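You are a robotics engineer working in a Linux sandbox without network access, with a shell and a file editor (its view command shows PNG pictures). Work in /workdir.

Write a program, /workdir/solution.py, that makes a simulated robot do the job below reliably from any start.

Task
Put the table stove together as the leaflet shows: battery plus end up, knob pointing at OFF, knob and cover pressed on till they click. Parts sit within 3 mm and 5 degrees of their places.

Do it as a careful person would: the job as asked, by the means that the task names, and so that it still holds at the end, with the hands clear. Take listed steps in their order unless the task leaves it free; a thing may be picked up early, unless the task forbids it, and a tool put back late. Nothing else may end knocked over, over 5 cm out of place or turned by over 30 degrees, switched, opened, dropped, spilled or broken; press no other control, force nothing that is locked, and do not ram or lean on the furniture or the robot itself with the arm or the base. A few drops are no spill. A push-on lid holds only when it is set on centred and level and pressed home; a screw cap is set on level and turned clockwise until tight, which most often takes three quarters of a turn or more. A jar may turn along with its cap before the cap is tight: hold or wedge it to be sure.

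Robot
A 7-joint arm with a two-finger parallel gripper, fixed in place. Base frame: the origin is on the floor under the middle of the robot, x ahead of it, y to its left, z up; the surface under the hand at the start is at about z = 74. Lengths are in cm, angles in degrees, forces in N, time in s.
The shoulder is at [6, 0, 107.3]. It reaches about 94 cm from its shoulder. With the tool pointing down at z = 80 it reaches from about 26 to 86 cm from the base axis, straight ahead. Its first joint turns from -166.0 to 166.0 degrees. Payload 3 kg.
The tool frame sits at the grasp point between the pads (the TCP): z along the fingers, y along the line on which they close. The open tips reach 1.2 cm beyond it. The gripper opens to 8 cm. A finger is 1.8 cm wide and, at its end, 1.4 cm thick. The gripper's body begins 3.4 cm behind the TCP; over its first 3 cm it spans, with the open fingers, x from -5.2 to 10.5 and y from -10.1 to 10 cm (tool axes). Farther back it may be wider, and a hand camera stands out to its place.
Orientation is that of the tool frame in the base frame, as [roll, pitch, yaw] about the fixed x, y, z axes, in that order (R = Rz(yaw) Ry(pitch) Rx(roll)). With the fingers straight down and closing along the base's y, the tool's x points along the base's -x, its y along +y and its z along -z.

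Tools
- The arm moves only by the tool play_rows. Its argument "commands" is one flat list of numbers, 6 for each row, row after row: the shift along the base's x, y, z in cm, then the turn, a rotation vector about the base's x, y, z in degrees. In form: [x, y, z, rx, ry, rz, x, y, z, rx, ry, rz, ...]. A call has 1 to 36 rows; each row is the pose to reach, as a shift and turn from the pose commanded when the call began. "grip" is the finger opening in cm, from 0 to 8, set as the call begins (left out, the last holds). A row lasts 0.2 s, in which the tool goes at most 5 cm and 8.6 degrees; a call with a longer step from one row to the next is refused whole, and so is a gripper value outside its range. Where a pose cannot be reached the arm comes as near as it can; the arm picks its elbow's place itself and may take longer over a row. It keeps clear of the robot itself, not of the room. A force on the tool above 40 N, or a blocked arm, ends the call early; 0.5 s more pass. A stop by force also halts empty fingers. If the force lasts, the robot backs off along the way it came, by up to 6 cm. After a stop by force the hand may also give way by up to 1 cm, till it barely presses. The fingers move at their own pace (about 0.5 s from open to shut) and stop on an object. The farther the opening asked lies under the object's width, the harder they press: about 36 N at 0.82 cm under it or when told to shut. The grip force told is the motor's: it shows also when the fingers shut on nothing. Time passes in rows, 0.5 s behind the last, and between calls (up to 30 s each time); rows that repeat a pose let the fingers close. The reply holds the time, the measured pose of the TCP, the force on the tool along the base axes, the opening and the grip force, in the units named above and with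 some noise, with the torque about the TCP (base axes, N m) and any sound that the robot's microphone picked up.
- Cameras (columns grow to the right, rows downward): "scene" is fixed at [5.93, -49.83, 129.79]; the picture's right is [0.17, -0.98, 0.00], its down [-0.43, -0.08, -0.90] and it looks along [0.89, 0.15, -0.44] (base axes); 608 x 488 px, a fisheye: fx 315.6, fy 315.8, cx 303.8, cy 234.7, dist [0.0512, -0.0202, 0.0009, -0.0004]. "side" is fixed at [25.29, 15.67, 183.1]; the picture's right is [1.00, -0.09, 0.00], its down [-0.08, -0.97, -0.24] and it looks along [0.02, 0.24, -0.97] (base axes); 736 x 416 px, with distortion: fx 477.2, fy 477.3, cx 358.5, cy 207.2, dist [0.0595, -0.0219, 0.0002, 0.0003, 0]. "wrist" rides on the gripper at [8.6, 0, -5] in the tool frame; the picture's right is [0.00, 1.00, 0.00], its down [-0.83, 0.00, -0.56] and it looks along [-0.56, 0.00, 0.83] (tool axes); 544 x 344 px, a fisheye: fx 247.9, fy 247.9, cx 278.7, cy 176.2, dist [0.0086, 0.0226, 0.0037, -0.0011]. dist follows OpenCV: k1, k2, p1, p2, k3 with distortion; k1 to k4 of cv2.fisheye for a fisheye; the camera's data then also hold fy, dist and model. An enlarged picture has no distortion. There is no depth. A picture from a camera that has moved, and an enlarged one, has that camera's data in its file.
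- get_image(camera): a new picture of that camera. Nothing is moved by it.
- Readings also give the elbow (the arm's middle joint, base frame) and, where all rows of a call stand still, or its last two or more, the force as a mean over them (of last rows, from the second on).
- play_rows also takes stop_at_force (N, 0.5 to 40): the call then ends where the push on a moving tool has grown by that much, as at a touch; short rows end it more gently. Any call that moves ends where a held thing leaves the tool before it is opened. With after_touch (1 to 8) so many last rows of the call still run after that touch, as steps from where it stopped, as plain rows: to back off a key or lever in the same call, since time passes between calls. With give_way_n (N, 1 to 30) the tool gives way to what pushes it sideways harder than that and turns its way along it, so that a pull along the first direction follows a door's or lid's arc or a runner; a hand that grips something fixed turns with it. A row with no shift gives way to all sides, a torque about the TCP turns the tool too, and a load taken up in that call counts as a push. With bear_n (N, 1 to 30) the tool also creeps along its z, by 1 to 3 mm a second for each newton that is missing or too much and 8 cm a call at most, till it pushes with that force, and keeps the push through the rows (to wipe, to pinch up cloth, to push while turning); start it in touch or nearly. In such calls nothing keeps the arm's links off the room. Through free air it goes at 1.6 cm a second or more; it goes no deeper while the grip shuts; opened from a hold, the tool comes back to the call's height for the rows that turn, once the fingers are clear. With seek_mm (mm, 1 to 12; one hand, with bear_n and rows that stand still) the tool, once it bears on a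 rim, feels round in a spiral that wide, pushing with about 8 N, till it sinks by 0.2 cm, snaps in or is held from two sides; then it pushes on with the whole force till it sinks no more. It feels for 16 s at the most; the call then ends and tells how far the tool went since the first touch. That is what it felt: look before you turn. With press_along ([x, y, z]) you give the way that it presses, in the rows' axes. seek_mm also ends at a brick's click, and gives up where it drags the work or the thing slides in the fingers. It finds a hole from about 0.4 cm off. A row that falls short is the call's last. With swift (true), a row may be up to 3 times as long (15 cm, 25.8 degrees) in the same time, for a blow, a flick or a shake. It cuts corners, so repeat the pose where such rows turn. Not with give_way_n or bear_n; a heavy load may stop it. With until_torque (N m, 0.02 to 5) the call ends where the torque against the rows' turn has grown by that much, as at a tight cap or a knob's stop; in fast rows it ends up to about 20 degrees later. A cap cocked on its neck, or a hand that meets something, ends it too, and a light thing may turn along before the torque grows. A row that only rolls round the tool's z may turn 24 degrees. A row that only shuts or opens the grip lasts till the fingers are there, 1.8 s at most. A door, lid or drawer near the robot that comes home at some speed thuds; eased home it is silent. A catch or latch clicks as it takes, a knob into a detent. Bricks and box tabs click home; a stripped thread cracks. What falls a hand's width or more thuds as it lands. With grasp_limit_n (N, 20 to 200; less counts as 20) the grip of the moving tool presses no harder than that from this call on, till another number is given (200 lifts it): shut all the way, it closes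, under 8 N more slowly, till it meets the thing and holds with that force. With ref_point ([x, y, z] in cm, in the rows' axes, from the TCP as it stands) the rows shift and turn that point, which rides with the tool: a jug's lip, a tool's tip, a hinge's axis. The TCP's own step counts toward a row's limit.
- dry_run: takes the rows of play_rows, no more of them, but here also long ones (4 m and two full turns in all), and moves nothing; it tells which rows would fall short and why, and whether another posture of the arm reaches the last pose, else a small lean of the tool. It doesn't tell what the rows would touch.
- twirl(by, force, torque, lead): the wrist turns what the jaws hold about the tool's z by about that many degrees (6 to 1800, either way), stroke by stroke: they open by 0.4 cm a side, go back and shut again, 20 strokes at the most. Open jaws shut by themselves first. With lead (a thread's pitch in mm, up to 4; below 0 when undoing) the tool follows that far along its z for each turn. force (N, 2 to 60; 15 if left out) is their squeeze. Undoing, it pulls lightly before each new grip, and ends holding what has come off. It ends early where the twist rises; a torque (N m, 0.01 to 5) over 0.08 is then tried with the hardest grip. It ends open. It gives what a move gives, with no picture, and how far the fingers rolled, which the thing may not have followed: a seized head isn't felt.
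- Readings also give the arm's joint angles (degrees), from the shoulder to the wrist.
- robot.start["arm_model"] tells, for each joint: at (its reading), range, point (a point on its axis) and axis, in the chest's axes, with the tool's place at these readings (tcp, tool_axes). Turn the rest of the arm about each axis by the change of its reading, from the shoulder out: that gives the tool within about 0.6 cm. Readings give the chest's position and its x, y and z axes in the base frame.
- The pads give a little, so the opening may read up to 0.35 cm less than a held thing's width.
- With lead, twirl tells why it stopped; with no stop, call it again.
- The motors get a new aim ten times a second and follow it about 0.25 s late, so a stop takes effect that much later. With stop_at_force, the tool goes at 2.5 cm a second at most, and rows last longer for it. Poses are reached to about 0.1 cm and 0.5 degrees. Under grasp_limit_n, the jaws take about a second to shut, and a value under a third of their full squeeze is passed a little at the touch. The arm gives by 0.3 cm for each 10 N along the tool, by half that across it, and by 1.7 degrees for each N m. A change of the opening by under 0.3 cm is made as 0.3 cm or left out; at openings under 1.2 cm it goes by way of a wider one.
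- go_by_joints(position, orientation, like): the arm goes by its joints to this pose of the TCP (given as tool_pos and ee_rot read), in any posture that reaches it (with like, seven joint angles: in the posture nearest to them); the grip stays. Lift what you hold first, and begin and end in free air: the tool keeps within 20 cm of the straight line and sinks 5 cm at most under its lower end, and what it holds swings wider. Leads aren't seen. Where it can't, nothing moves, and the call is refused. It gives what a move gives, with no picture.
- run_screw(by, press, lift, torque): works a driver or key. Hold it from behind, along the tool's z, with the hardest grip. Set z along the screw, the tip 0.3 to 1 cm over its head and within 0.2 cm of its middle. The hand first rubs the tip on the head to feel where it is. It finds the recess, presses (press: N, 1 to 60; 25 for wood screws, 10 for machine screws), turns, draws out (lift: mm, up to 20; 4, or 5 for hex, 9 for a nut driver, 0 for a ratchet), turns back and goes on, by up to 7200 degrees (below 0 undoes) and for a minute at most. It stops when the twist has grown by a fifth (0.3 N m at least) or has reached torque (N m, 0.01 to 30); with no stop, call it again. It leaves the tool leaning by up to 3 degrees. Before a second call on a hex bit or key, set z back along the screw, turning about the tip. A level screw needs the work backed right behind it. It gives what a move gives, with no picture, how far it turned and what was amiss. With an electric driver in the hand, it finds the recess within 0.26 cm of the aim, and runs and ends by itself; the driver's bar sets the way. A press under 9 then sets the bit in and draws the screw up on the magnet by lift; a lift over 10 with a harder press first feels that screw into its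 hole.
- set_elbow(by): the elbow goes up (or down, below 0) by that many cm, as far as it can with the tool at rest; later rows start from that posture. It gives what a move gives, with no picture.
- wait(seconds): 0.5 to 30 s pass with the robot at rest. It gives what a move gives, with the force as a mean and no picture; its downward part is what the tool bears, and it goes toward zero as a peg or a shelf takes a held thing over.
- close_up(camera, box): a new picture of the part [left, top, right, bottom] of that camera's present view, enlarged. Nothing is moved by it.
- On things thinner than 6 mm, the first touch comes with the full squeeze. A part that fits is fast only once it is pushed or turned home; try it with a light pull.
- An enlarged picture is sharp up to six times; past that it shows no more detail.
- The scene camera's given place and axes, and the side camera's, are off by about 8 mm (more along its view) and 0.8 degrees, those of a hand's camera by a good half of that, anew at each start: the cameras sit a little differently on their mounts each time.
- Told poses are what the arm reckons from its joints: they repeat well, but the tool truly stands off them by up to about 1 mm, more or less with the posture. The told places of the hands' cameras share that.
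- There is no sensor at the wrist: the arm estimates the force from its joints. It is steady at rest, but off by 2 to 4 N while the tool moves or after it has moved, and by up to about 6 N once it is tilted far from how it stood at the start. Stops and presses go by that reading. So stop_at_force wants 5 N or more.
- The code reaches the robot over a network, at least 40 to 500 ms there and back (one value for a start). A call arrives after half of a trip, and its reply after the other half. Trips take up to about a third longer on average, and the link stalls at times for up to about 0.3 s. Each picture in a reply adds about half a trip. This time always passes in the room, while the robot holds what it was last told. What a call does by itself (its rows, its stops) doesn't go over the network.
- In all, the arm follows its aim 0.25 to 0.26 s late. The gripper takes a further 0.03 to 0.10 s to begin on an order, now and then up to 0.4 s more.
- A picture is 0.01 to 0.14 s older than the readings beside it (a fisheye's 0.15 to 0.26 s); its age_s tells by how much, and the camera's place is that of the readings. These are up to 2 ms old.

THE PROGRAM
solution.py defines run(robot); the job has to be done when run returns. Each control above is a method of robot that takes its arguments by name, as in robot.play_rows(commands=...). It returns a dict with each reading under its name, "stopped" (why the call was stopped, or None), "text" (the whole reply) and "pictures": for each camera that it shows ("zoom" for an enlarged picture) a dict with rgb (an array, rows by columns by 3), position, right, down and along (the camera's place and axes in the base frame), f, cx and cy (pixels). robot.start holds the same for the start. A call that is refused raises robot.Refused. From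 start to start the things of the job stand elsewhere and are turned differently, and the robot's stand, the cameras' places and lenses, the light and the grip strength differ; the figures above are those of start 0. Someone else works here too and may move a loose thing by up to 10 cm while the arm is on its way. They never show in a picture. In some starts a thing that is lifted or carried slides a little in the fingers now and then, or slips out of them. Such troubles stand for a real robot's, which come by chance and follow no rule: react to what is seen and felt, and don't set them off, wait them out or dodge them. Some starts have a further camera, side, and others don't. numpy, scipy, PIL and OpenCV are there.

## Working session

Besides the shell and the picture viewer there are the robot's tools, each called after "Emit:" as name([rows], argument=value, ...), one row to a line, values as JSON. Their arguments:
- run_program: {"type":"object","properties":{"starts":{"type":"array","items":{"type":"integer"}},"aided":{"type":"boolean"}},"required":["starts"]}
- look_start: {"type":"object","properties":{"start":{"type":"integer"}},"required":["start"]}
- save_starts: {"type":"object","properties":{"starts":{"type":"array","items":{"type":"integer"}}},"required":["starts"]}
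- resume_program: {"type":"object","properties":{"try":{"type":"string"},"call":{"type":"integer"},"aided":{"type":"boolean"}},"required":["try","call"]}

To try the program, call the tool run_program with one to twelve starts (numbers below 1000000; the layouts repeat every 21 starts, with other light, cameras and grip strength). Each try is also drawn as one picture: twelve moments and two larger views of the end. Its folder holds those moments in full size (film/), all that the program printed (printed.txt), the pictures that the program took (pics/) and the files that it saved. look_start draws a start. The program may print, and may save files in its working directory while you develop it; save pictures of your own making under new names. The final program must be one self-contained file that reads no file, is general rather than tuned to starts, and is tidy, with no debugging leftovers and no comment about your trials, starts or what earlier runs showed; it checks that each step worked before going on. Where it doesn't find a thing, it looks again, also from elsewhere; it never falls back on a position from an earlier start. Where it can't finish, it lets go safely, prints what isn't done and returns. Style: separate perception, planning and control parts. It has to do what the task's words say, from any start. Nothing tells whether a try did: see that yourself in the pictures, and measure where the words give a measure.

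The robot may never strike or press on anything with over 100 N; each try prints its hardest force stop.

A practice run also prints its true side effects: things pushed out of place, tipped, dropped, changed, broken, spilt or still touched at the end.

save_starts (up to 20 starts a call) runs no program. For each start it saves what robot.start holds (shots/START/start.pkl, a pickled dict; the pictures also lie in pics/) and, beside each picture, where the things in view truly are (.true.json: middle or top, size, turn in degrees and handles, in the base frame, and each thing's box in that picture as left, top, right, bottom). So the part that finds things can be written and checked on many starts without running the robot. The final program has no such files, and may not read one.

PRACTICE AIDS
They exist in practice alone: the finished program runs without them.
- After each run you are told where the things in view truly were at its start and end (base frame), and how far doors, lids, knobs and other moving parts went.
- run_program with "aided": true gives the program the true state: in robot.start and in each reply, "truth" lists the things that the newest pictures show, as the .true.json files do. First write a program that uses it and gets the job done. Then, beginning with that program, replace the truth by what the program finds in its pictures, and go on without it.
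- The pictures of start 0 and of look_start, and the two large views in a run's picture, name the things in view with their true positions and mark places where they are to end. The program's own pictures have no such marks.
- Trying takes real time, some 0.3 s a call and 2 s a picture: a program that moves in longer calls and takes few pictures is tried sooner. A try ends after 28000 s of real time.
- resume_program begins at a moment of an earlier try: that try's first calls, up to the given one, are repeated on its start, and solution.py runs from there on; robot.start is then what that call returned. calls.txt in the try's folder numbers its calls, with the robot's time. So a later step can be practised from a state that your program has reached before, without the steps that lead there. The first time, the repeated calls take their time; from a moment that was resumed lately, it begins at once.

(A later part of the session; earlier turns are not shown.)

```bash
cd /workdir && cat dev/src/30_vision.py dev/src/40_search.py dev/src/45_camera.py
```

```text
# ======================================================================================
# Perception, part 1: pictures and the fitting of shapes to their edges
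# ======================================================================================


def sample(image, pixels):
    """Bilinear look-up at an array of pixel positions."""
    flat = pixels.reshape(-1, 2).astype(np.float32)
    padded = np.pad(flat, ((0, -len(flat) % 1024), (0, 0))).reshape(-1, 1024, 2)
    if not len(flat):
        return np.zeros(pixels.shape[:-1] + image.shape[2:], image.dtype)
    values = cv2.remap(image, padded, None, cv2.INTER_LINEAR)
    return values.reshape(-1, *image.shape[2:])[:len(flat)].reshape(pixels.shape[:-1] + image.shape[2:])


class View:
    """A distortion-free picture with the state of the hand that took it."""

    def __init__(self, picture, tool, opening, mount):
        self.bytes = np.asarray(picture["rgb"], np.uint8)[..., :3]
        self.focal = float(picture["f"])
        self.centre = np.float32([picture["cx"], picture["cy"]]) - 0.5
        self.size = np.array(self.bytes.shape[1::-1])
        self.tool, self.opening = tool, opening
        self.tints = None
        self.set_mount(mount)

    def set_mount(self, mount):
        self.pose = self.tool @ mount
        self.eye = self.pose[:3, 3]
        self.from_base = inverse(self.pose)

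    def flatten(self, points):
        """Pixels of points given in the camera's frame."""
        return points[..., :2] / np.maximum(points[..., 2:], 1e-3) * self.focal + self.centre

    def pixels(self, points):
        return self.flatten(apply(self.from_base, points))

    def within(self, pixels, margin=4):
        return ((pixels >= margin) & (pixels <= self.size - 1 - margin)).all(-1)

    def on_level(self, pixels, height):
        """Where the rays through pixels meet a level plane."""
        flat = (np.asarray(pixels, float) - self.centre) / self.focal
        rays = flat @ self.pose[:3, :2].T + self.pose[:3, 2]
        return self.eye + rays * (height - self.eye[2]) / np.minimum(rays[..., 2:], -1e-3)

    @cached_property
    def rgb(self):
        return cv2.GaussianBlur(self.bytes.astype(np.float32), (0, 0), 0.8)

    @cached_property
    def slopes(self):
        """The colour gradients, and for each pixel the gradient that counts as faint there."""
        across = cv2.Sobel(self.rgb, cv2.CV_32F, 1, 0, scale=1 / 8)
        down = cv2.Sobel(self.rgb, cv2.CV_32F, 0, 1, scale=1 / 8)
        grain = np.median(norm(across[::4, ::4], axis=2))
        return across, down, np.float32(0.25 + 1.2 * grain + 0.006 * self.rgb.mean(2))

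    @cached_property
    def directions(self):
        """For each pixel the doubled angle of its edge, as a vector that fades with the edge."""
        across, down, faint = self.slopes
        xx, yy, xy = (across * across).sum(2), (down * down).sum(2), (across * down).sum(2)
        return np.dstack([xx - yy, 2 * xy]) / (xx + yy + (2 * faint) ** 2)[..., None]

    @cached_property
    def hand(self):
        return Thing(hand_shape(round(self.opening, 2)), self.tool)

    def sees(self, points, screens):
        """Which points lie in the picture and are hidden by none of the things in screens."""
        seen = self.within(self.pixels(points))
        for screen in screens:
            seen[seen] = ~screen.hides(points[seen], self.eye)
        return seen

    def scale(self, point):
        """Pixels for each cm at a point."""
        return self.focal / max(apply(self.from_base, point)[2], 1.0)

    def normals(self, points, tangents):
        """The unit normals, in the picture, of edges through these points."""
        return unit(self.pixels(points + 0.01 * tangents) - self.pixels(points))[:, ::-1] * (1, -1)


def doubled(normals):
    """Vectors with twice the angle, as in View.directions."""
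    across, down = normals[..., 0], normals[..., 1]
    return np.stack([across * across - down * down, 2 * across * down], -1)


class Sighting:
    """The edges of a thing that one view should show, and their matches in the picture."""

    def __init__(self, view, thing, screens):
        step = min(5 / view.scale(thing.middle), thing.shape.reach / 12)
        points, tangents = thing.shape.edges(apply(inverse(thing.pose), view.eye), step)
        seen = view.sees(apply(thing.pose, points), screens)
        self.view, self.points, self.tangents = view, points[seen], tangents[seen]
        self.share = seen.sum() / max(len(seen), 1)

    def outline(self, pose):
        """Pixels and unit normals of the edge points."""
        points = apply(pose, self.points)
        return self.view.pixels(points), self.view.normals(points, self.tangents @ pose[:3, :3].T)

    def likeness(self, pose):
        """How well the picture's edge directions agree at each edge point (-1 to 1)."""
        pixels, normals = self.outline(pose)
        return (sample(self.view.directions, pixels) * doubled(normals)).sum(1)

    def match(self, pose, reach):
        """Looks for up to three edges of the picture within reach pixels of each edge point."""
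        pixels, self.normals = self.outline(pose)
        steps = np.arange(-reach - 1, reach + 2)
        nx, ny = self.normals.T[:, :, None, None]
        line = pixels[:, None] + self.normals[:, None] * steps[:, None]
        beside = self.normals[:, None, ::-1] * (1.5, -1.5)
        band = np.stack([line - beside, line, line + beside])
        across, down, faint = (sample(image, band).mean(0) for image in self.view.slopes)
        size = norm(across * nx + down * ny, axis=2)
        square = size > 2 * norm(across * ny - down * nx, axis=2)
        strength = (size / np.maximum(faint, 0.1) * square * self.view.within(line))[:, 1:-1]
        before, here, after = size[:, :-2], size[:, 1:-1], size[:, 2:]
        strength = strength * (here >= before) * (here > after) * (strength > 1)
        offsets = steps[1:-1] + 0.5 * (after - before) / np.maximum(2 * here - before - after, 1e-6)
        best = np.argsort(-strength, axis=1)[:, :3]
        strength = np.take_along_axis(strength, best, 1)
        self.trust = strength / (strength + 2) * np.minimum(1, 5 * strength / (strength[:, :1] + 1e-6)) ** 2
        offsets = np.take_along_axis(offsets, best, 1) * (strength > 0)
        self.targets = (pixels * self.normals).sum(1, keepdims=True) + offsets

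    def places(self, pose):
        """Where the edge points lie along their normals."""
        return (self.view.flatten(apply(self.view.from_base @ pose, self.points)) * self.normals).sum(1)

    def pulls(self, pose, slack):
        """For each edge point the way to its likely match, in pixels, and a weight."""
        gaps = self.targets - self.places(pose)[:, None]
        odds = self.trust * np.exp(-0.5 * (gaps / slack) ** 2)
        total = odds.sum(1)
        return (odds * gaps).sum(1) / (total + 1e-9), total / (total + 0.25)

    def agrees(self, pose, slack=1.2):
        """Which edge points have an edge of the picture right beside them."""
        return ((abs(self.targets - self.places(pose)[:, None]) < slack) & (self.trust > 0.1)).any(1)


def adjust(sightings, poses_of, spread, reaches=(8, 3)):
    """Finds the small numbers, each known to about its spread, that lay the shapes on their edges.

    poses_of(numbers) gives the pose of each sighting's shape. Returns the numbers.
    """
    spread = np.asarray(spread, float)
    numbers = np.zeros(len(spread))
    for reach in reaches:
        poses = poses_of(numbers)
        for sighting, pose in zip(sightings, poses):
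            sighting.match(pose, reach)
        trials = [poses] + [poses_of(numbers + change) for change in np.diag(spread) * 1e-3]
        places = np.array([np.concatenate([s.places(p) for s, p in zip(sightings, t)]) for t in trials])
        effect = (places[1:] - places[0]) * 1e3
        for slack in np.geomspace(reach / 2, reach / 5, 6):
            pulls = [s.pulls(p, slack) for s, p in zip(sightings, poses_of(numbers))]
            gaps, weights = (np.concatenate(part) for part in zip(*pulls))
            weighted = effect * weights / (4 * slack) ** 2
            step = np.linalg.solve(weighted @ effect.T + np.eye(len(spread)), weighted @ gaps - numbers / spread)
            numbers = numbers + step * spread
    return numbers


# ======================================================================================
# Perception, part 2: finding the table and the things on it
# ======================================================================================

# Ranges of hue, saturation and value, with the table top taken as white, and how much of a
# thing of that colour is sure to show it.
COLOURS = {
    "blue": ((200, 245), (0.3, 1), (0, 9), 0.5),
    "brass": ((37, 55), (0.45, 1), (0, 9), 0.5),
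    "wood": ((27, 40), (0.33, 0.7), (0, 9), 0.6),
    "copper": ((12, 28), (0.25, 1), (0, 9), 0.25),
    "red": ((0, 15), (0.2, 1), (0, 9), 0.2),
    "black": ((0, 360), (0, 0.25), (0, 0.52), 0.6),
    "grey": ((0, 360), (0, 0.15), (0.2, 0.9), 0.6),
    "white": ((0, 360), (0, 0.25), (0.5, 9), 0.6),
}
ON_A_SURFACE = (0.5, 0.5, 0.02, 0.05, 0.05, 4)


class Table:
    """The table top; x of its frame leads from the robot to the wall behind it."""

    def __init__(self, pose, half):
        self.pose, self.half = pose, np.array(half)

    def inset(self, points):
        """How far points lie inside the edges, seen from above."""
        return (self.half - abs(apply(inverse(self.pose), points)[..., :2])).min(-1)

    def places(self, step, margin=0.0):
        return apply(self.pose, lattice(*(span(half - margin, step) for half in self.half), [0]))


def find_table(views, centre):
    """Finds the four straight edges at which the light top ends, in the plane of the top."""
    step, steps = 0.5, span(125, 0.5)
    ground = lattice(steps, steps, [0])
    rise, count = np.zeros((len(ground), 2)), np.full(len(ground), 0.5)
    for view in views:
        pixels = view.pixels(ground + (*centre[:2], TABLE))
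        light = np.log(sample(view.rgb, pixels).mean(1) + 5).reshape(len(steps), -1)
        slope, seen = np.stack(np.gradient(light), -1).reshape(-1, 2), view.within(pixels, 8)
        rise[seen] += (slope / (norm(slope, axis=1, keepdims=True) + 0.03))[seen]
        count += seen
    ground, rise, offsets = ground[count > 1, :2], (rise / count[:, None])[count > 1], span(180, step)

    def sides(angle, least, most):
        way, width = heading_vector(angle)[:2], offsets - offsets[:, None]
        profile = np.bincount(np.rint((ground @ way - offsets[0]) / step).astype(int), rise @ way, len(offsets))
        profile = np.convolve(profile, (1, 2, 1), "same")
        gain = (profile[:, None] - profile) * (width > least) * (width < most)
        return gain.max(), offsets[list(np.unravel_index(gain.argmax(), gain.shape))]

    ahead = bearing(sum(view.pose[:3, 2] for view in views))
    angle = max(ahead + span(50, 0.5), key=lambda trial: sides(trial, 50, 90)[0])
    ends = np.array([sides(angle, 50, 90)[1], sides(angle + 90, 100, 180)[1]])
    pose = frame((*centre[:2], TABLE), Z * angle) @ frame((*ends.mean(1), 0))
    return Table(pose, np.ptp(ends, axis=1) / 2)


class World:
    """What is known of the room."""

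    def __init__(self):
        self.table = None
        self.things = []

    def get(self, shape):
        return next((thing for thing in self.things if thing.shape is shape), None)

    def without(self, *things):
        return [thing for thing in self.things if thing not in things]

    def supported(self, places):
        """The places, lifted onto the stand's board or the stove's plate where these lie."""
        places = np.array(places, float)
        places[:, 2] = TABLE
        for thing in self.things:
            if thing.shape in (STAND, STOVE):
                corners, inner = thing.shape.solids[0].corners, apply(inverse(thing.pose), places)
                above = ((inner > corners.min(0)) & (inner < corners.max(0)))[:, :2].all(1)
                places[above, 2] = thing.pose[2, 3] + corners[:, 2].max()
        return places

    def vacant(self, places):
        """Those of the places, on what lies there, where no known thing stands."""
        places = self.supported(places)
        for thing in self.things:
            if thing.shape is not FIN:
                places = places[~thing.hides(places + Z * 0.7, thing.middle + (0.1, 0.1, 500))]
        taken = KDTree(np.vstack([thing.skin(0.6) for thing in self.things]))
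        return places[taken.query(places + Z, distance_upper_bound=1.0)[0] > 0.6]


def tinted(view, colour, world):
    """A mask of the pixels that have one of the COLOURS."""
    if view.tints is None:
        ground = view.on_level(lattice(*(np.linspace(0, size, 24) for size in view.size)), TABLE)
        ground = ground[world.table.inset(ground) > 0] if world.table else ground[:0]
        bare = ground[view.sees(ground, [view.hand, *world.things])]
        if len(bare) > 10:
            white = np.percentile(sample(view.rgb, view.pixels(bare)), 60, axis=0)
        else:
            white = np.percentile(view.rgb[::8, ::8], 85, axis=(0, 1))
        view.tints = cv2.cvtColor(view.rgb / np.float32(white + 1), cv2.COLOR_RGB2HSV)
    low, high = np.array(COLOURS[colour][:3], float).T
    return cv2.inRange(view.tints, low, high).astype(np.float32) / 255


def sightings_of(views, thing, screens):
    near = [view for view in views
            if view.within(view.pixels(thing.middle), -thing.shape.reach * view.scale(thing.middle))]
    sightings = [Sighting(view, thing, [view.hand, *screens]) for view in near]
    return [sighting for sighting in sightings if len(sighting.points) > 12]


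def fit(views, thing, screens, spread=ON_A_SURFACE, reaches=(8, 3, 2), axes=None):
    """Moves the thing onto its edges in the views; spread says how free it is along and about axes.

    Returns how like the pictures it then is, from about 0 (not at all) to 1.
    """
    axes = frame(thing.pose[:3, 3]) if axes is None else axes
    rest = inverse(axes) @ thing.pose
    sightings = sightings_of(views, thing, screens)
    if not sightings:
        return 0.0

    def poses_of(numbers):
        return [axes @ frame(numbers[:3], numbers[3:]) @ rest] * len(sightings)

    thing.pose = poses_of(adjust(sightings, poses_of, spread, reaches))[0]
    likeness = np.concatenate([sighting.likeness(thing.pose) for sighting in sightings]).mean()
    return likeness * min(1.0, 1.8 * max(sighting.share for sighting in sightings))


def best_pose(sighting, poses, step):
    """Of many poses, about step apart, the one at which the edges are most like the picture's."""
    view = sighting.view
    points, tangents = thinned(sighting.points, 150), thinned(sighting.tangents, 150)
    directions = cv2.GaussianBlur(view.directions, (0, 0), 0.4 * step * view.scale(poses[0, :3, 3]))
    in_camera = np.float32(view.from_base @ poses).transpose(0, 2, 1)
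    here, there = (view.flatten(np.float32(ends) @ in_camera[:, :3, :3] + in_camera[:, 3:, :3])
                   for ends in (points, points + 0.05 * tangents))
    return poses[(sample(directions, here) * doubled(unit(there - here))).sum((1, 2)).argmin()]


def track(views, thing, screens, reach, axes=None):
    """Like fit, for a thing that may be off by as much as reach along and about the axes."""
    axes = frame(thing.pose[:3, 3]) if axes is None else axes
    sightings = sightings_of(views, thing, screens)
    if not sightings:
        return 0.0
    per_cm = np.repeat([1, np.degrees(1 / thing.shape.reach)], 3)
    step = next(step for step in np.geomspace(0.06, 3, 60) if np.prod(2 * (reach // (per_cm * step)) + 1) < 8000)
    moves = lattice(*(np.arange(-count, count + 1) for count in reach // (per_cm * step))) * per_cm * step
    poses = axes @ np.array([frame(move[:3], move[3:]) for move in moves]) @ inverse(axes) @ thing.pose
    scale, expected = sightings[0].view.scale(thing.middle), thing.pose
    results = []
    for start, first_reach in ((expected, 0.1), (best_pose(sightings[0], poses, step), step)):
        thing.pose = start
        reaches = (int(first_reach * scale) + 3, 4, 2)
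        results.append((fit(views, thing, screens, np.multiply(reach, 0.3), reaches, axes), thing.pose))
    likeness, thing.pose = results[int(results[1][0] > results[0][0] + 0.02)]
    return likeness


def colour_share(views, thing, world):
    """The largest share of the thing's surface that one of the views shows in its colour."""
    skin, shares = thing.skin(round(thing.shape.reach / 8, 2)), [0.0]
    for view in views:
        seen = skin[view.sees(skin, [thing, view.hand, *world.without(thing)])]
        if len(seen) > 0.1 * len(skin):
            shares.append(sample(tinted(view, thing.shape.colour, world), view.pixels(seen)).mean())
    return max(shares)


def sweep(view, shape, rests, places, step, mask):
    """Slides the shape's outline over the places; yields the best (likeness, pose) of each patch."""
    blur = 0.45 * step * view.scale(places.mean(0))
    directions = cv2.GaussianBlur(view.directions, (0, 0), blur) * np.float32(np.hypot(1, blur / 1.8))
    patches = np.floor(places[:, :2] / (24 * step)) @ (1, 1000)
    for patch in np.unique(patches):
        some, best = places[patches == patch], (0.0, None)
        centre, in_camera = some.mean(0), apply(view.from_base, some).astype(np.float32)[:, None]

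        def look_up(image, points, which=slice(None)):
            return sample(image, view.flatten(in_camera[which] + np.float32(points @ view.pose[:3, :3])))

        for rest in rests:
            eye = apply(inverse(rest), view.eye - centre)
            grain = 2.0 ** np.round(np.log2(norm(eye) / 8))
            points, tangents, face = shape.sketch(tuple(np.round(eye / grain) * grain + 0.01))
            tint = np.minimum(look_up(mask, apply(rest, face)).mean(1) / COLOURS[shape.colour][3], 1)
            likely = tint > 0.4
            if likely.any():
                points = apply(rest, points)
                wanted = doubled(view.normals(centre + points, tangents @ rest[:3, :3].T)).ravel() / len(points)
                likeness = look_up(directions, points, likely).reshape(likely.sum(), -1) @ wanted * tint[likely]
                if likeness.max() > best[0]:
                    best = likeness.max(), shifted(rest, some[likely][likeness.argmax()])
        if best[0] > 0.1:
            yield best


def spun(shape, rest, step, middle=0.0, reach=180.0):
    """The resting pose turned about the vertical in steps that move its outline by about step."""
    return [frame(turn=Z * (middle + turn)) @ rest for turn in span(reach, np.degrees(step / shape.reach))]


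def hunt(views, shape, rests, places, step, world):
    """Looks for a shape that rests at one of the places. Returns (likeness, thing), best first."""
    proposals, middles = [], places + Z * apply(rests[0], shape.middle)[2]
    large = [thing for thing in world.things if thing.shape in (LEAFLET, STOVE)]
    for view in views:
        pixels, mask = view.pixels(middles), tinted(view, shape.colour, world)
        likely = view.within(pixels)
        if likely.any():
            size = (int(2 * shape.reach * view.scale(middles[likely].mean(0))) + 1,) * 2
            signs = cv2.blur(np.dstack([mask, norm(view.directions, axis=2) > 0.4]), size)
            likely[likely] = sample(signs, pixels[likely]).min(1) > 0.015
            likely[likely] = view.sees(middles[likely], large)
        if likely.any():
            proposals += sweep(view, shape, rests, places[likely], step, mask)
    tried, found = [], []
    for _, pose in sorted(proposals, key=lambda proposal: -proposal[0]):
        if len(tried) < 12 and not any(abs(pose - other).max() < 1.5 * step for other in tried):
            tried.append(pose)
            thing = Thing(shape, pose)
            likeness = fit(views, thing, world.things, (step, step) + ON_A_SURFACE[2:], (int(12 * step) + 2, 3, 2))
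            tint = colour_share(views, thing, world) / COLOURS[shape.colour][3]
            found.append((likeness * min(1.0, tint), thing))
    return sorted(found, key=lambda entry: -entry[0])


# ======================================================================================
# Perception, part 3: the hand camera
# ======================================================================================


def told_mount(picture, tool):
    camera = frame(picture["position"])
    axes = np.array([picture[name] for name in ("right", "down", "along")]).T
    camera[:3, :3] = Rotation.from_matrix(axes).as_matrix()
    return inverse(tool) @ camera


def mount_from_pads(view):
    """The camera's place on the hand, shifted so that the finger pads show where they are."""
    pads = Thing(pad_shape(view.opening), view.tool)
    sighting = Sighting(view, pads, [])
    for reach, step in ((1.6, 0.16), (0.2, 0.04)):
        poses = np.array([shifted(pads.pose, shift) for shift in lattice(*[span(reach, step)] * 3)])
        pads.pose = best_pose(sighting, poses, step)
    return inverse(pads.pose) @ view.pose


def calibrate(pad_view, views, stove, reaches):
    """Fits the camera's place on the hand to the finger pads and to the stove seen from many sides."""
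    mount, pose = inverse(pad_view.tool) @ pad_view.pose, stove.pose
    sightings = sightings_of(views, stove, [])
    _, stops = np.unique([sighting.view.tool[:3, 3] for sighting in sightings], axis=0, return_inverse=True)
    pads = Sighting(pad_view, Thing(pad_shape(pad_view.opening), pad_view.tool), [])

    def solution(numbers):
        return frame(numbers[:3], numbers[3:6]) @ mount, pose @ frame(numbers[6:9], Z * numbers[9])

    def poses_of(numbers):
        new_mount, new_pose = solution(numbers)
        play = [frame(error[:3], error[3:]) for error in numbers[10:].reshape(-1, 6)]
        poses = [sighting.view.pose @ inverse(sighting.view.tool @ play[stop] @ new_mount) @ new_pose
                 for sighting, stop in zip(sightings, stops)]
        return poses + [pad_view.pose @ inverse(new_mount)]

    spread = [0.03] * 3 + [0.8] * 3 + [0.5, 0.5, 0.1, 1] + [0.04] * 6 * (stops.max() + 1)
    mount, stove.pose = solution(adjust(sightings + [pads], poses_of, spread, reaches))
    for view in [pad_view, *views]:
        view.set_mount(mount)
    return mount


class Camera:
    """Takes enlarged pictures with the hand camera."""

    def __init__(self, robot, arm):
        picture = robot.start["pictures"]["wrist"]
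        self.robot, self.arm = robot, arm
        self.focal, self.centre = picture["f"], np.array([picture["cx"], picture["cy"]])
        self.size = np.array(np.shape(picture["rgb"])[1::-1])
        self.mount = told_mount(picture, arm.tool)

    def box(self, across, down, half):
        """The part of the fisheye's picture round a direction; all three are angles."""
        half = min(np.radians(half) * self.focal, self.size.min() / 2)
        middle = np.clip(self.centre + np.radians([across, down]) * self.focal, half, self.size - half)
        return np.round([*(middle - half), *(middle + half)]).tolist()

    def box_round(self, points, margin):
        inner = apply(inverse(self.arm.tool @ self.mount), np.atleast_2d(points))
        angles = unit(inner[:, :2]) * np.degrees(np.arccos(unit(inner)[:, 2:]))
        room = np.degrees(np.arctan(margin / norm(inner, axis=1).mean()))
        low, high = np.clip([angles.min(0) - room, angles.max(0) + room], -40, 40)
        return self.box(*(low + high) / 2, np.clip((high - low).max() / 2, 6, 37))

    def take(self, *boxes):
        """Views of the boxes; they are taken again if the arm has crept meanwhile."""
        for _ in range(4):
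            tool = self.arm.tool
            pictures = [self.robot.close_up(camera="wrist", box=box)["pictures"]["zoom"] for box in boxes]
            self.arm.wait()
            if is_near(tool, self.arm.tool, 0.03, 0.08):
                break
        return [View(picture, self.arm.tool, self.arm.opening, self.mount) for picture in pictures]
```

```bash
cd /workdir && cat dev/src/50_kinematics.py dev/src/55_steps.py dev/src/60_planner.py dev/src/70_arm.py
```

```text
# ======================================================================================
# Planning, part 1: what the arm can reach
# ======================================================================================


def tool_pose(place, heading, pitch=0.0):
    """Fingers down with the camera looking towards heading; a pitch below 0 raises the camera."""
    return frame(place, Z * (heading + 180)) @ frame(turn=Y * pitch) @ frame(turn=X * 180)


def heading_of(tools):
    return np.degrees(np.arctan2(-tools[..., 0, 1], tools[..., 1, 1]))


class Kinematics:
    """The arm's joints, with the elbow kept up."""

    def __init__(self, start):
        model, chest = start["arm_model"], np.array(start["chest position"])
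        self.zero = np.array(model["at"])
        self.limits = np.array(model["range"]).T
        self.points = np.array(model["point"]) + chest
        self.axes = unit(np.array(model["axis"]))
        self.tool = frame(np.array(model["tcp"]) + chest)
        self.tool[:3, :3] = Rotation.from_matrix(np.array(model["tool_axes"]).T).as_matrix()
        self.shoulder = self.points[0]

    def azimuth(self, places):
        return bearing((np.asarray(places) - self.shoulder).T)

    def radius(self, places):
        return norm((np.asarray(places) - self.shoulder)[..., :2], axis=-1)

    def place(self, azimuth, radius, height):
        return self.shoulder * (1, 1, 0) + heading_vector(azimuth) * radius + Z * height

    def roll(self, tools):
        """About what the last joint reads at these tool poses."""
        middle = self.limits[:, 6].mean()
        return middle + wrap(self.azimuth(tools[..., :3, 3]) - heading_of(tools) - middle)

    def forward(self, joints):
        """Tool poses, joint axes and joint places for rows of joint angles."""
        chain = np.tile(np.eye(4), (len(joints), 1, 1))
        axes, points = [], []
        for axis, point, turns in zip(self.axes, self.points, (joints - self.zero).T):
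            axes.append(chain[:, :3, :3] @ axis)
            points.append(chain[:, :3, :3] @ point + chain[:, :3, 3])
            link = np.tile(np.eye(4), (len(joints), 1, 1))
            link[:, :3, :3] = Rotation.from_rotvec(turns[:, None] * axis, degrees=True).as_matrix()
            link[:, :3, 3] = point - link[:, :3, :3] @ point
            chain = chain @ link
        return chain @ self.tool, np.stack(axes, 1), np.stack(points, 1)

    def solve(self, tools):
        """Joint angles for a stack of tool poses, and their room to the limits (below 0: no way)."""
        tools = np.asarray(tools)
        far = (self.radius(tools[:, :3, 3]) - 50) / 30
        joints = np.array([0, 15, 0, 125, 0, 40, 0]) + far[:, None] * (0, 35, 0, -55, 0, 15, 0)
        joints[:, 0], joints[:, 6] = self.azimuth(tools[:, :3, 3]), self.roll(tools)
        ease = np.array([1, 1, 0.15, 1, 1, 1, 1])
        for damping in np.geomspace(0.1, 1e-4, 16):
            reached, axes, points = self.forward(joints)
            twist = Rotation.from_matrix(tools[:, :3, :3] @ reached[:, :3, :3].transpose(0, 2, 1))
            miss = np.hstack([(tools[:, :3, 3] - reached[:, :3, 3]) / 30, twist.as_rotvec()])
            effect = np.dstack([np.cross(axes, reached[:, None, :3, 3] - points) / 30, axes]) * ease[:, None]
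            gram = effect.transpose(0, 2, 1) @ effect + damping * np.eye(6)
            step = (effect @ np.linalg.solve(gram, miss[..., None]))[..., 0] * ease
            joints = np.clip(joints + np.degrees(step).clip(-30, 30), *self.limits)
        room = np.minimum(joints - self.limits[0] - (0, 0, 0, 14, 0, 0, 0), self.limits[1] - joints).min(1)
        return joints, np.where(norm(miss, axis=1) < 0.004, room, -1.0)


# ======================================================================================
# Planning, part 2: the leaflet's steps and the ways to hold each part
# ======================================================================================

PITCHES = (0, -10, 10, -20, 20, -30, 30, -40)
SPINS = [frame(turn=Z * angle) for angle in range(0, 360, 15)]


@dataclass(eq=False)
class Grip:
    """The tool's pose in the frame of a part, the part's width there, and what speaks against it."""

    tool: np.ndarray
    width: float
    cost: float


def grips(tips, width, cost=0.0, at=(0, 0), headings=(0,)):
    """Grips from above at all pitches, with the fingertips reaching down to the height tips."""
    found = []
    for pitch in PITCHES:
        height = tips + 1.2 * np.cos(np.radians(pitch)) + 0.9 * abs(np.sin(np.radians(pitch)))
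        found += [Grip(tool_pose((*at, height), heading, pitch), width, cost + abs(pitch) / 25)
                  for heading in headings]
    return found


GRIPS = {
    IGNITER: grips(1.75, 1.18) + grips(3.85, 0.24, 4),
    PROBE: grips(1.75, 1.2) + grips(3.8, 0.6, 4),
    HEAD: grips(1.9, 5.4) + grips(3.55, 2.8, 2),
    PAN: grips(0.8, 0.3, 0, (7.29, 0), (90, -90)) + grips(1.15, 0.3, 1, (7.29, 0), (90, -90)),
    RING: grips(0.15, 5.8),
    CAP: grips(1.42, 2.4),
    FIN: grips(5.0, 0.49, 0, (0.3, 0), (0, 180)),
    BATTERY: grips(4.6, 3.3),
    COVER: grips(0.9, 5.0),
    KNOB: grips(0.2, 4.0, headings=range(0, 360, 15)),
}


@dataclass(eq=False)
class Step:
    """A part and its seat in the stove's frame, which it enters depth above its end.

    The fingers let go of it short of that end, where they cannot follow it.
    """

    shape: Shape
    seat: np.ndarray
    depth: float
    short: float = 0.0
    clicks: bool = False


STEPS = [
    Step(IGNITER, raised(frame(SPARK_SOCKET), 0.4), 1.4),
    Step(PROBE, raised(frame(PROBE_SOCKET), 0.4), 1.4),
    Step(HEAD, frame(Z * 0.4), 1.6),
    Step(PAN, frame(), 0.4),
    Step(RING, frame(Z * 3.8), 1.2),
    Step(CAP, frame(Z * 3.8), 1.2),
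    *(Step(FIN, pose, 1.58) for pose in SLOTS),
    Step(BATTERY, raised(frame(WELL), -3.8), 5.2, short=0.8),
    Step(COVER, frame(WELL), 1.4, clicks=True),
    Step(KNOB, raised(frame(STEM, Z * 90), 0.2), 1.1, clicks=True),
]


def is_round(shape):
    return all(isinstance(solid, Lathe) for solid in shape.solids)


def equivalents(shape, pose):
    """The poses in which a part looks as it does in this one."""
    return [pose @ spin for spin in SPINS] if is_round(shape) else [pose]


# ======================================================================================
# Planning, part 3: grasps, view points and ways that keep clear of everything
# ======================================================================================

LEAST_GAPS = np.array([0.07] * 2 + [0.2] * 2 + [0.25] * 6)
EASY_GAPS = np.array([0.5] * 2 + [1.0] * 2 + [2.5] * 6)
NO_WAY = 1000.0
HOVER = 8.0


class Setback(Exception):
    """Something did not go as planned; the step may be tried again."""


def spread_for(width, play):
    """The opening that leaves play at each side of a part."""
    return float(np.clip(width + 2 * play, 1.5, 8))


class Planner:
    def __init__(self, kinematics, world):
        self.kinematics, self.world = kinematics, world

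    def room_gap(self, points):
        """How far points are from the table top, the wall and the robot's own column."""
        gaps = np.minimum(points[..., 2] - TABLE, self.kinematics.radius(points) - 12)
        table = self.world.table
        return np.minimum(gaps, table.half[0] - 1.5 - apply(inverse(table.pose), points)[..., 0]) if table else gaps

    def hand_gaps(self, tool, opening, things):
        """The gap at each box of the hand: a row for the room and one for each thing close by."""
        boxes, back = hand_boxes(opening), inverse(tool)
        middles, halves = boxes.mean(2), np.ptp(boxes, axis=2) / 2
        corners = apply(tool, middles[:, None] + halves[:, None] * lattice(*[(-1, 1)] * 3))
        rows = [self.room_gap(corners).min(1)]
        low, high = corners.min((0, 1)) - 3, corners.max((0, 1)) + 3
        for thing in things:
            if norm(thing.middle - np.clip(thing.middle, low, high)) < thing.shape.reach:
                skin = thing.skin(1.0 if thing.shape is LEAFLET else 0.45)
                skin = apply(back, skin[skin[:, 2] > low[2]])
                skin = skin[(abs(skin - (2.7, 0, -10)) < (11, 14.5, 14)).all(1)].astype(np.float32)
                if len(skin):
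                    beyond = np.maximum(abs(skin[:, None] - np.float32(middles)) - np.float32(halves), 0)
                    rows.append(np.sqrt(np.einsum("ijk,ijk->ij", beyond, beyond).min(0)) - (thing.shape is LEAFLET))
        return np.array(rows)

    def reach_costs(self, tools):
        """What speaks against each tool pose on the part of the arm's joints and links."""
        joints, room = self.kinematics.solve(tools)
        places = self.kinematics.forward(joints)[2]
        links = np.concatenate([np.linspace(places[:, 3], places[:, 5], 6, axis=1), places[:, 6:]], 1)
        free = self.room_gap(links[:, 4:]).min(1) > 6
        leaflet = self.world.get(LEAFLET)
        if leaflet:
            free &= KDTree(leaflet.skin(1.0)).query(links)[0].min(1) > 10
        return np.where(free & (room > 3), 3 * np.maximum(1 - room / 25, 0) ** 2, NO_WAY)

    def best_station(self, tools, opening, things, biases):
        """Of poses for the tool to come down to, the cost and the number of the best one."""
        tools = np.array(tools)
        costs = np.maximum(self.reach_costs(tools), self.reach_costs(raised(tools, HOVER))) + biases
        costs += abs(self.kinematics.roll(tools) + 20) / 400
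        best = NO_WAY, 0
        for number in np.argsort(costs):
            if costs[number] < best[0]:
                crowding = 0.0
                for height in (0, 2, 4.5, HOVER):
                    gaps = self.hand_gaps(raised(tools[number], height), opening, things)
                    squeeze = (np.maximum(1 - gaps / EASY_GAPS, 0) ** 3).sum() * 2
                    crowding = max(crowding, squeeze if (gaps > LEAST_GAPS).all() else NO_WAY)
                    if costs[number] + crowding >= best[0]:
                        break
                best = min(best, (costs[number] + crowding, number))
        return best

    def landing(self, part, grip, goal, shunned=()):
        """The cost of setting a held part down at goal, and the pose it should take there."""
        poses = equivalents(part.shape, goal)
        tools = [pose @ grip.tool for pose in poses]
        cost, number = self.best_station(tools, spread_for(grip.width, 0.45), self.world.without(part),
                                         self.aversion(tools, shunned))
        return cost, poses[number]

    def grasp(self, part, goal, shunned):
        """The grip, the part's matching pose and the opening that serve best to take it to goal."""
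        poses, best = equivalents(part.shape, part.pose), (NO_WAY, None)
        for grip in sorted(GRIPS[part.shape], key=lambda grip: grip.cost):
            if grip.cost < best[0]:
                cost = grip.cost + self.landing(part, grip, goal)[0]
                tools = [pose @ grip.tool for pose in poses]
                for play, extra in ((0.9, 0), (0.4, 1)):
                    if cost + extra < best[0]:
                        opening = spread_for(grip.width, play)
                        more, number = self.best_station(tools, opening, self.world.without(part),
                                                         self.aversion(tools, shunned))
                        if cost + extra + more < best[0]:
                            best = cost + extra + more, (grip, poses[number], opening)
        if best[1] is None:
            raise Setback(f"there is no room to take the {part.shape.name}")
        return best[1]

    @staticmethod
    def aversion(tools, shunned):
        return np.array([sum(is_near(tool, other, 4, 25) for other in shunned) for tool in tools], float)

    def view_point(self, target, distance, mount, turn=0.0):
        """A tool pose from which the camera looks at target, about turn from straight ahead."""
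        tools, biases = [], []
        for extra, swing, pitch in lattice((0, 8, 16), span(165, 15), (-10, 10, 25)):
            tool = tool_pose((0, 0, 0), self.kinematics.azimuth(target) + turn + swing, pitch)
            tools.append(shifted(tool, target - apply(tool @ mount, Z * (distance + extra))))
            biases.append(extra / 8 + abs(swing) / 45 + (pitch + 10) / 30)
        costs = self.reach_costs(np.array(tools)) + biases
        for number in np.argsort(costs):
            if costs[number] < NO_WAY and self.hand_gaps(tools[number], 8, self.world.things).min() > 2.5:
                return tools[number]
        raise Setback("there is no place to look from")

    def way(self, start, end, opening, load=None):
        """Tool poses up from start, across and down to end; load is the part held at start."""
        things = self.world.without(load)
        carried = apply(inverse(start), load.skin(1.0)) if load else np.array([Z * 1.5])
        obstacles = KDTree(np.vstack([np.zeros((1, 3))] + [thing.skin(1.0) for thing in things]))
        hang = max(pose[2, 3] - apply(pose, carried)[:, 2].min() for pose in (start, end))
        outward = heading_vector(self.kinematics.azimuth((start + end)[:3, 3] / 2))
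        options = []
        for lift, bow in lattice((8.5, 10.5, 12.5, 15, 19, 24, 30), (0, 8, -8, 16, -16)):
            tools = self.crossing(start, end, TABLE + lift + hang, bow * outward)
            brink = np.maximum(12 - self.world.table.inset(tools[:, :3, 3]), 0).mean() if load else 0
            options.append((lift + abs(bow) / 4 + 2 * brink, tools))
        for _, tools in sorted(options, key=lambda option: option[0]):
            if (obstacles.query(np.vstack([apply(tool, carried) for tool in tools]))[0].min() > 1.8
                    and all(self.hand_gaps(tool, opening, things).min() > 1.8 for tool in tools)
                    and self.reach_costs(tools).max() < NO_WAY):
                return [*tools, end]
        raise Setback("there is no clear way")

    def crossing(self, start, end, height, bow):
        """Poses from over start to over end, no lower than height, bulging sideways by bow."""
        kinematics, ends = self.kinematics, np.array([start, end])
        rolls, places = kinematics.roll(ends), np.maximum(ends[:, :3, 3], (-np.inf, -np.inf, height))
        leans = [frame(turn=-Z * heading_of(pose)) @ pose for pose in ends]
        count = int(max((norm(places[1] - places[0]) + norm(bow)) / 3, np.ptp(rolls) / 6)) + 2
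        tools = []
        for share in np.linspace(0, 1, count):
            place = places[0] + share * (places[1] - places[0]) + 4 * share * (1 - share) * bow
            heading = kinematics.azimuth(place) - rolls[0] - share * (rolls[1] - rolls[0])
            tools.append(frame(turn=Z * heading) @ blend(*leans, share))
            tools[-1][:3, 3] = place
        return np.array(tools)


# ======================================================================================
# Control: moving the arm and working the fingers
# ======================================================================================


def subdivided(poses, shift, turn):
    """The poses after the first, with more between them so that no step is longer than given."""
    steps = []
    for start, end in zip(poses, poses[1:]):
        count = int(max(norm(end[:3, 3] - start[:3, 3]) / shift, norm(turn_between(start, end)) / turn)) + 1
        steps += [blend(start, end, (i + 1) / count) for i in range(count)]
    return steps


class Arm:
    """Moves the tool through absolute poses and keeps the newest readings."""

    def __init__(self, robot):
        self.robot = robot
        self.note(robot.start)
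        self.aim = self.tool

    def note(self, reply):
        self.tool = frame(reply["tool_pos"])
        self.tool[:3, :3] = Rotation.from_euler("xyz", reply["ee_rot"], degrees=True).as_matrix()
        self.opening = reply["gripper_width"]
        self.force = np.array(reply["force"])
        self.reply = reply

    def play(self, poses, **options):
        """One call of rows. Returns why it was stopped, or None."""
        rows = [[*(pose[:3, 3] - self.aim[:3, 3]), *turn_between(self.aim, pose)] for pose in poses]
        self.note(self.robot.play_rows(commands=np.round(rows, 4).ravel().tolist(), **options))
        self.aim = self.tool if self.reply["stopped"] else poses[-1]
        return self.reply["stopped"]

    def follow(self, poses, pace=4.0, rest=0, **options):
        rows = subdivided([self.aim, *poses], pace, 7.5)
        rows += rows[-1:] * rest
        for first in range(0, len(rows), 22):
            stopped = self.play(rows[first:first + 22], **options)
            if stopped:
                return stopped
        return None

    def go(self, poses, pace=4.0, **options):
        """Follows poses through free air."""
        stopped = self.follow(poses, pace, rest=3, **options)
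        if stopped or not is_near(self.tool, poses[-1], 0.5, 2.5):
            self.aim = self.tool
            raise Setback(f"the arm did not get through ({stopped or 'it fell short'})")

    def trim(self, goal):
        """Takes out what the tool still misses of a pose close by."""
        self.go([goal], 0.5, stop_at_force=8)
        for _ in range(2):
            self.wait()
            miss = (goal - self.tool)[:3, 3]
            if norm(miss) < 0.04:
                break
            self.follow([shifted(self.aim, 0.8 * miss)], rest=1)

    def wait(self, seconds=0.5):
        self.note(self.robot.wait(seconds=seconds))

    def set_fingers(self, opening):
        self.play([self.aim] * 4, grip=opening)
```

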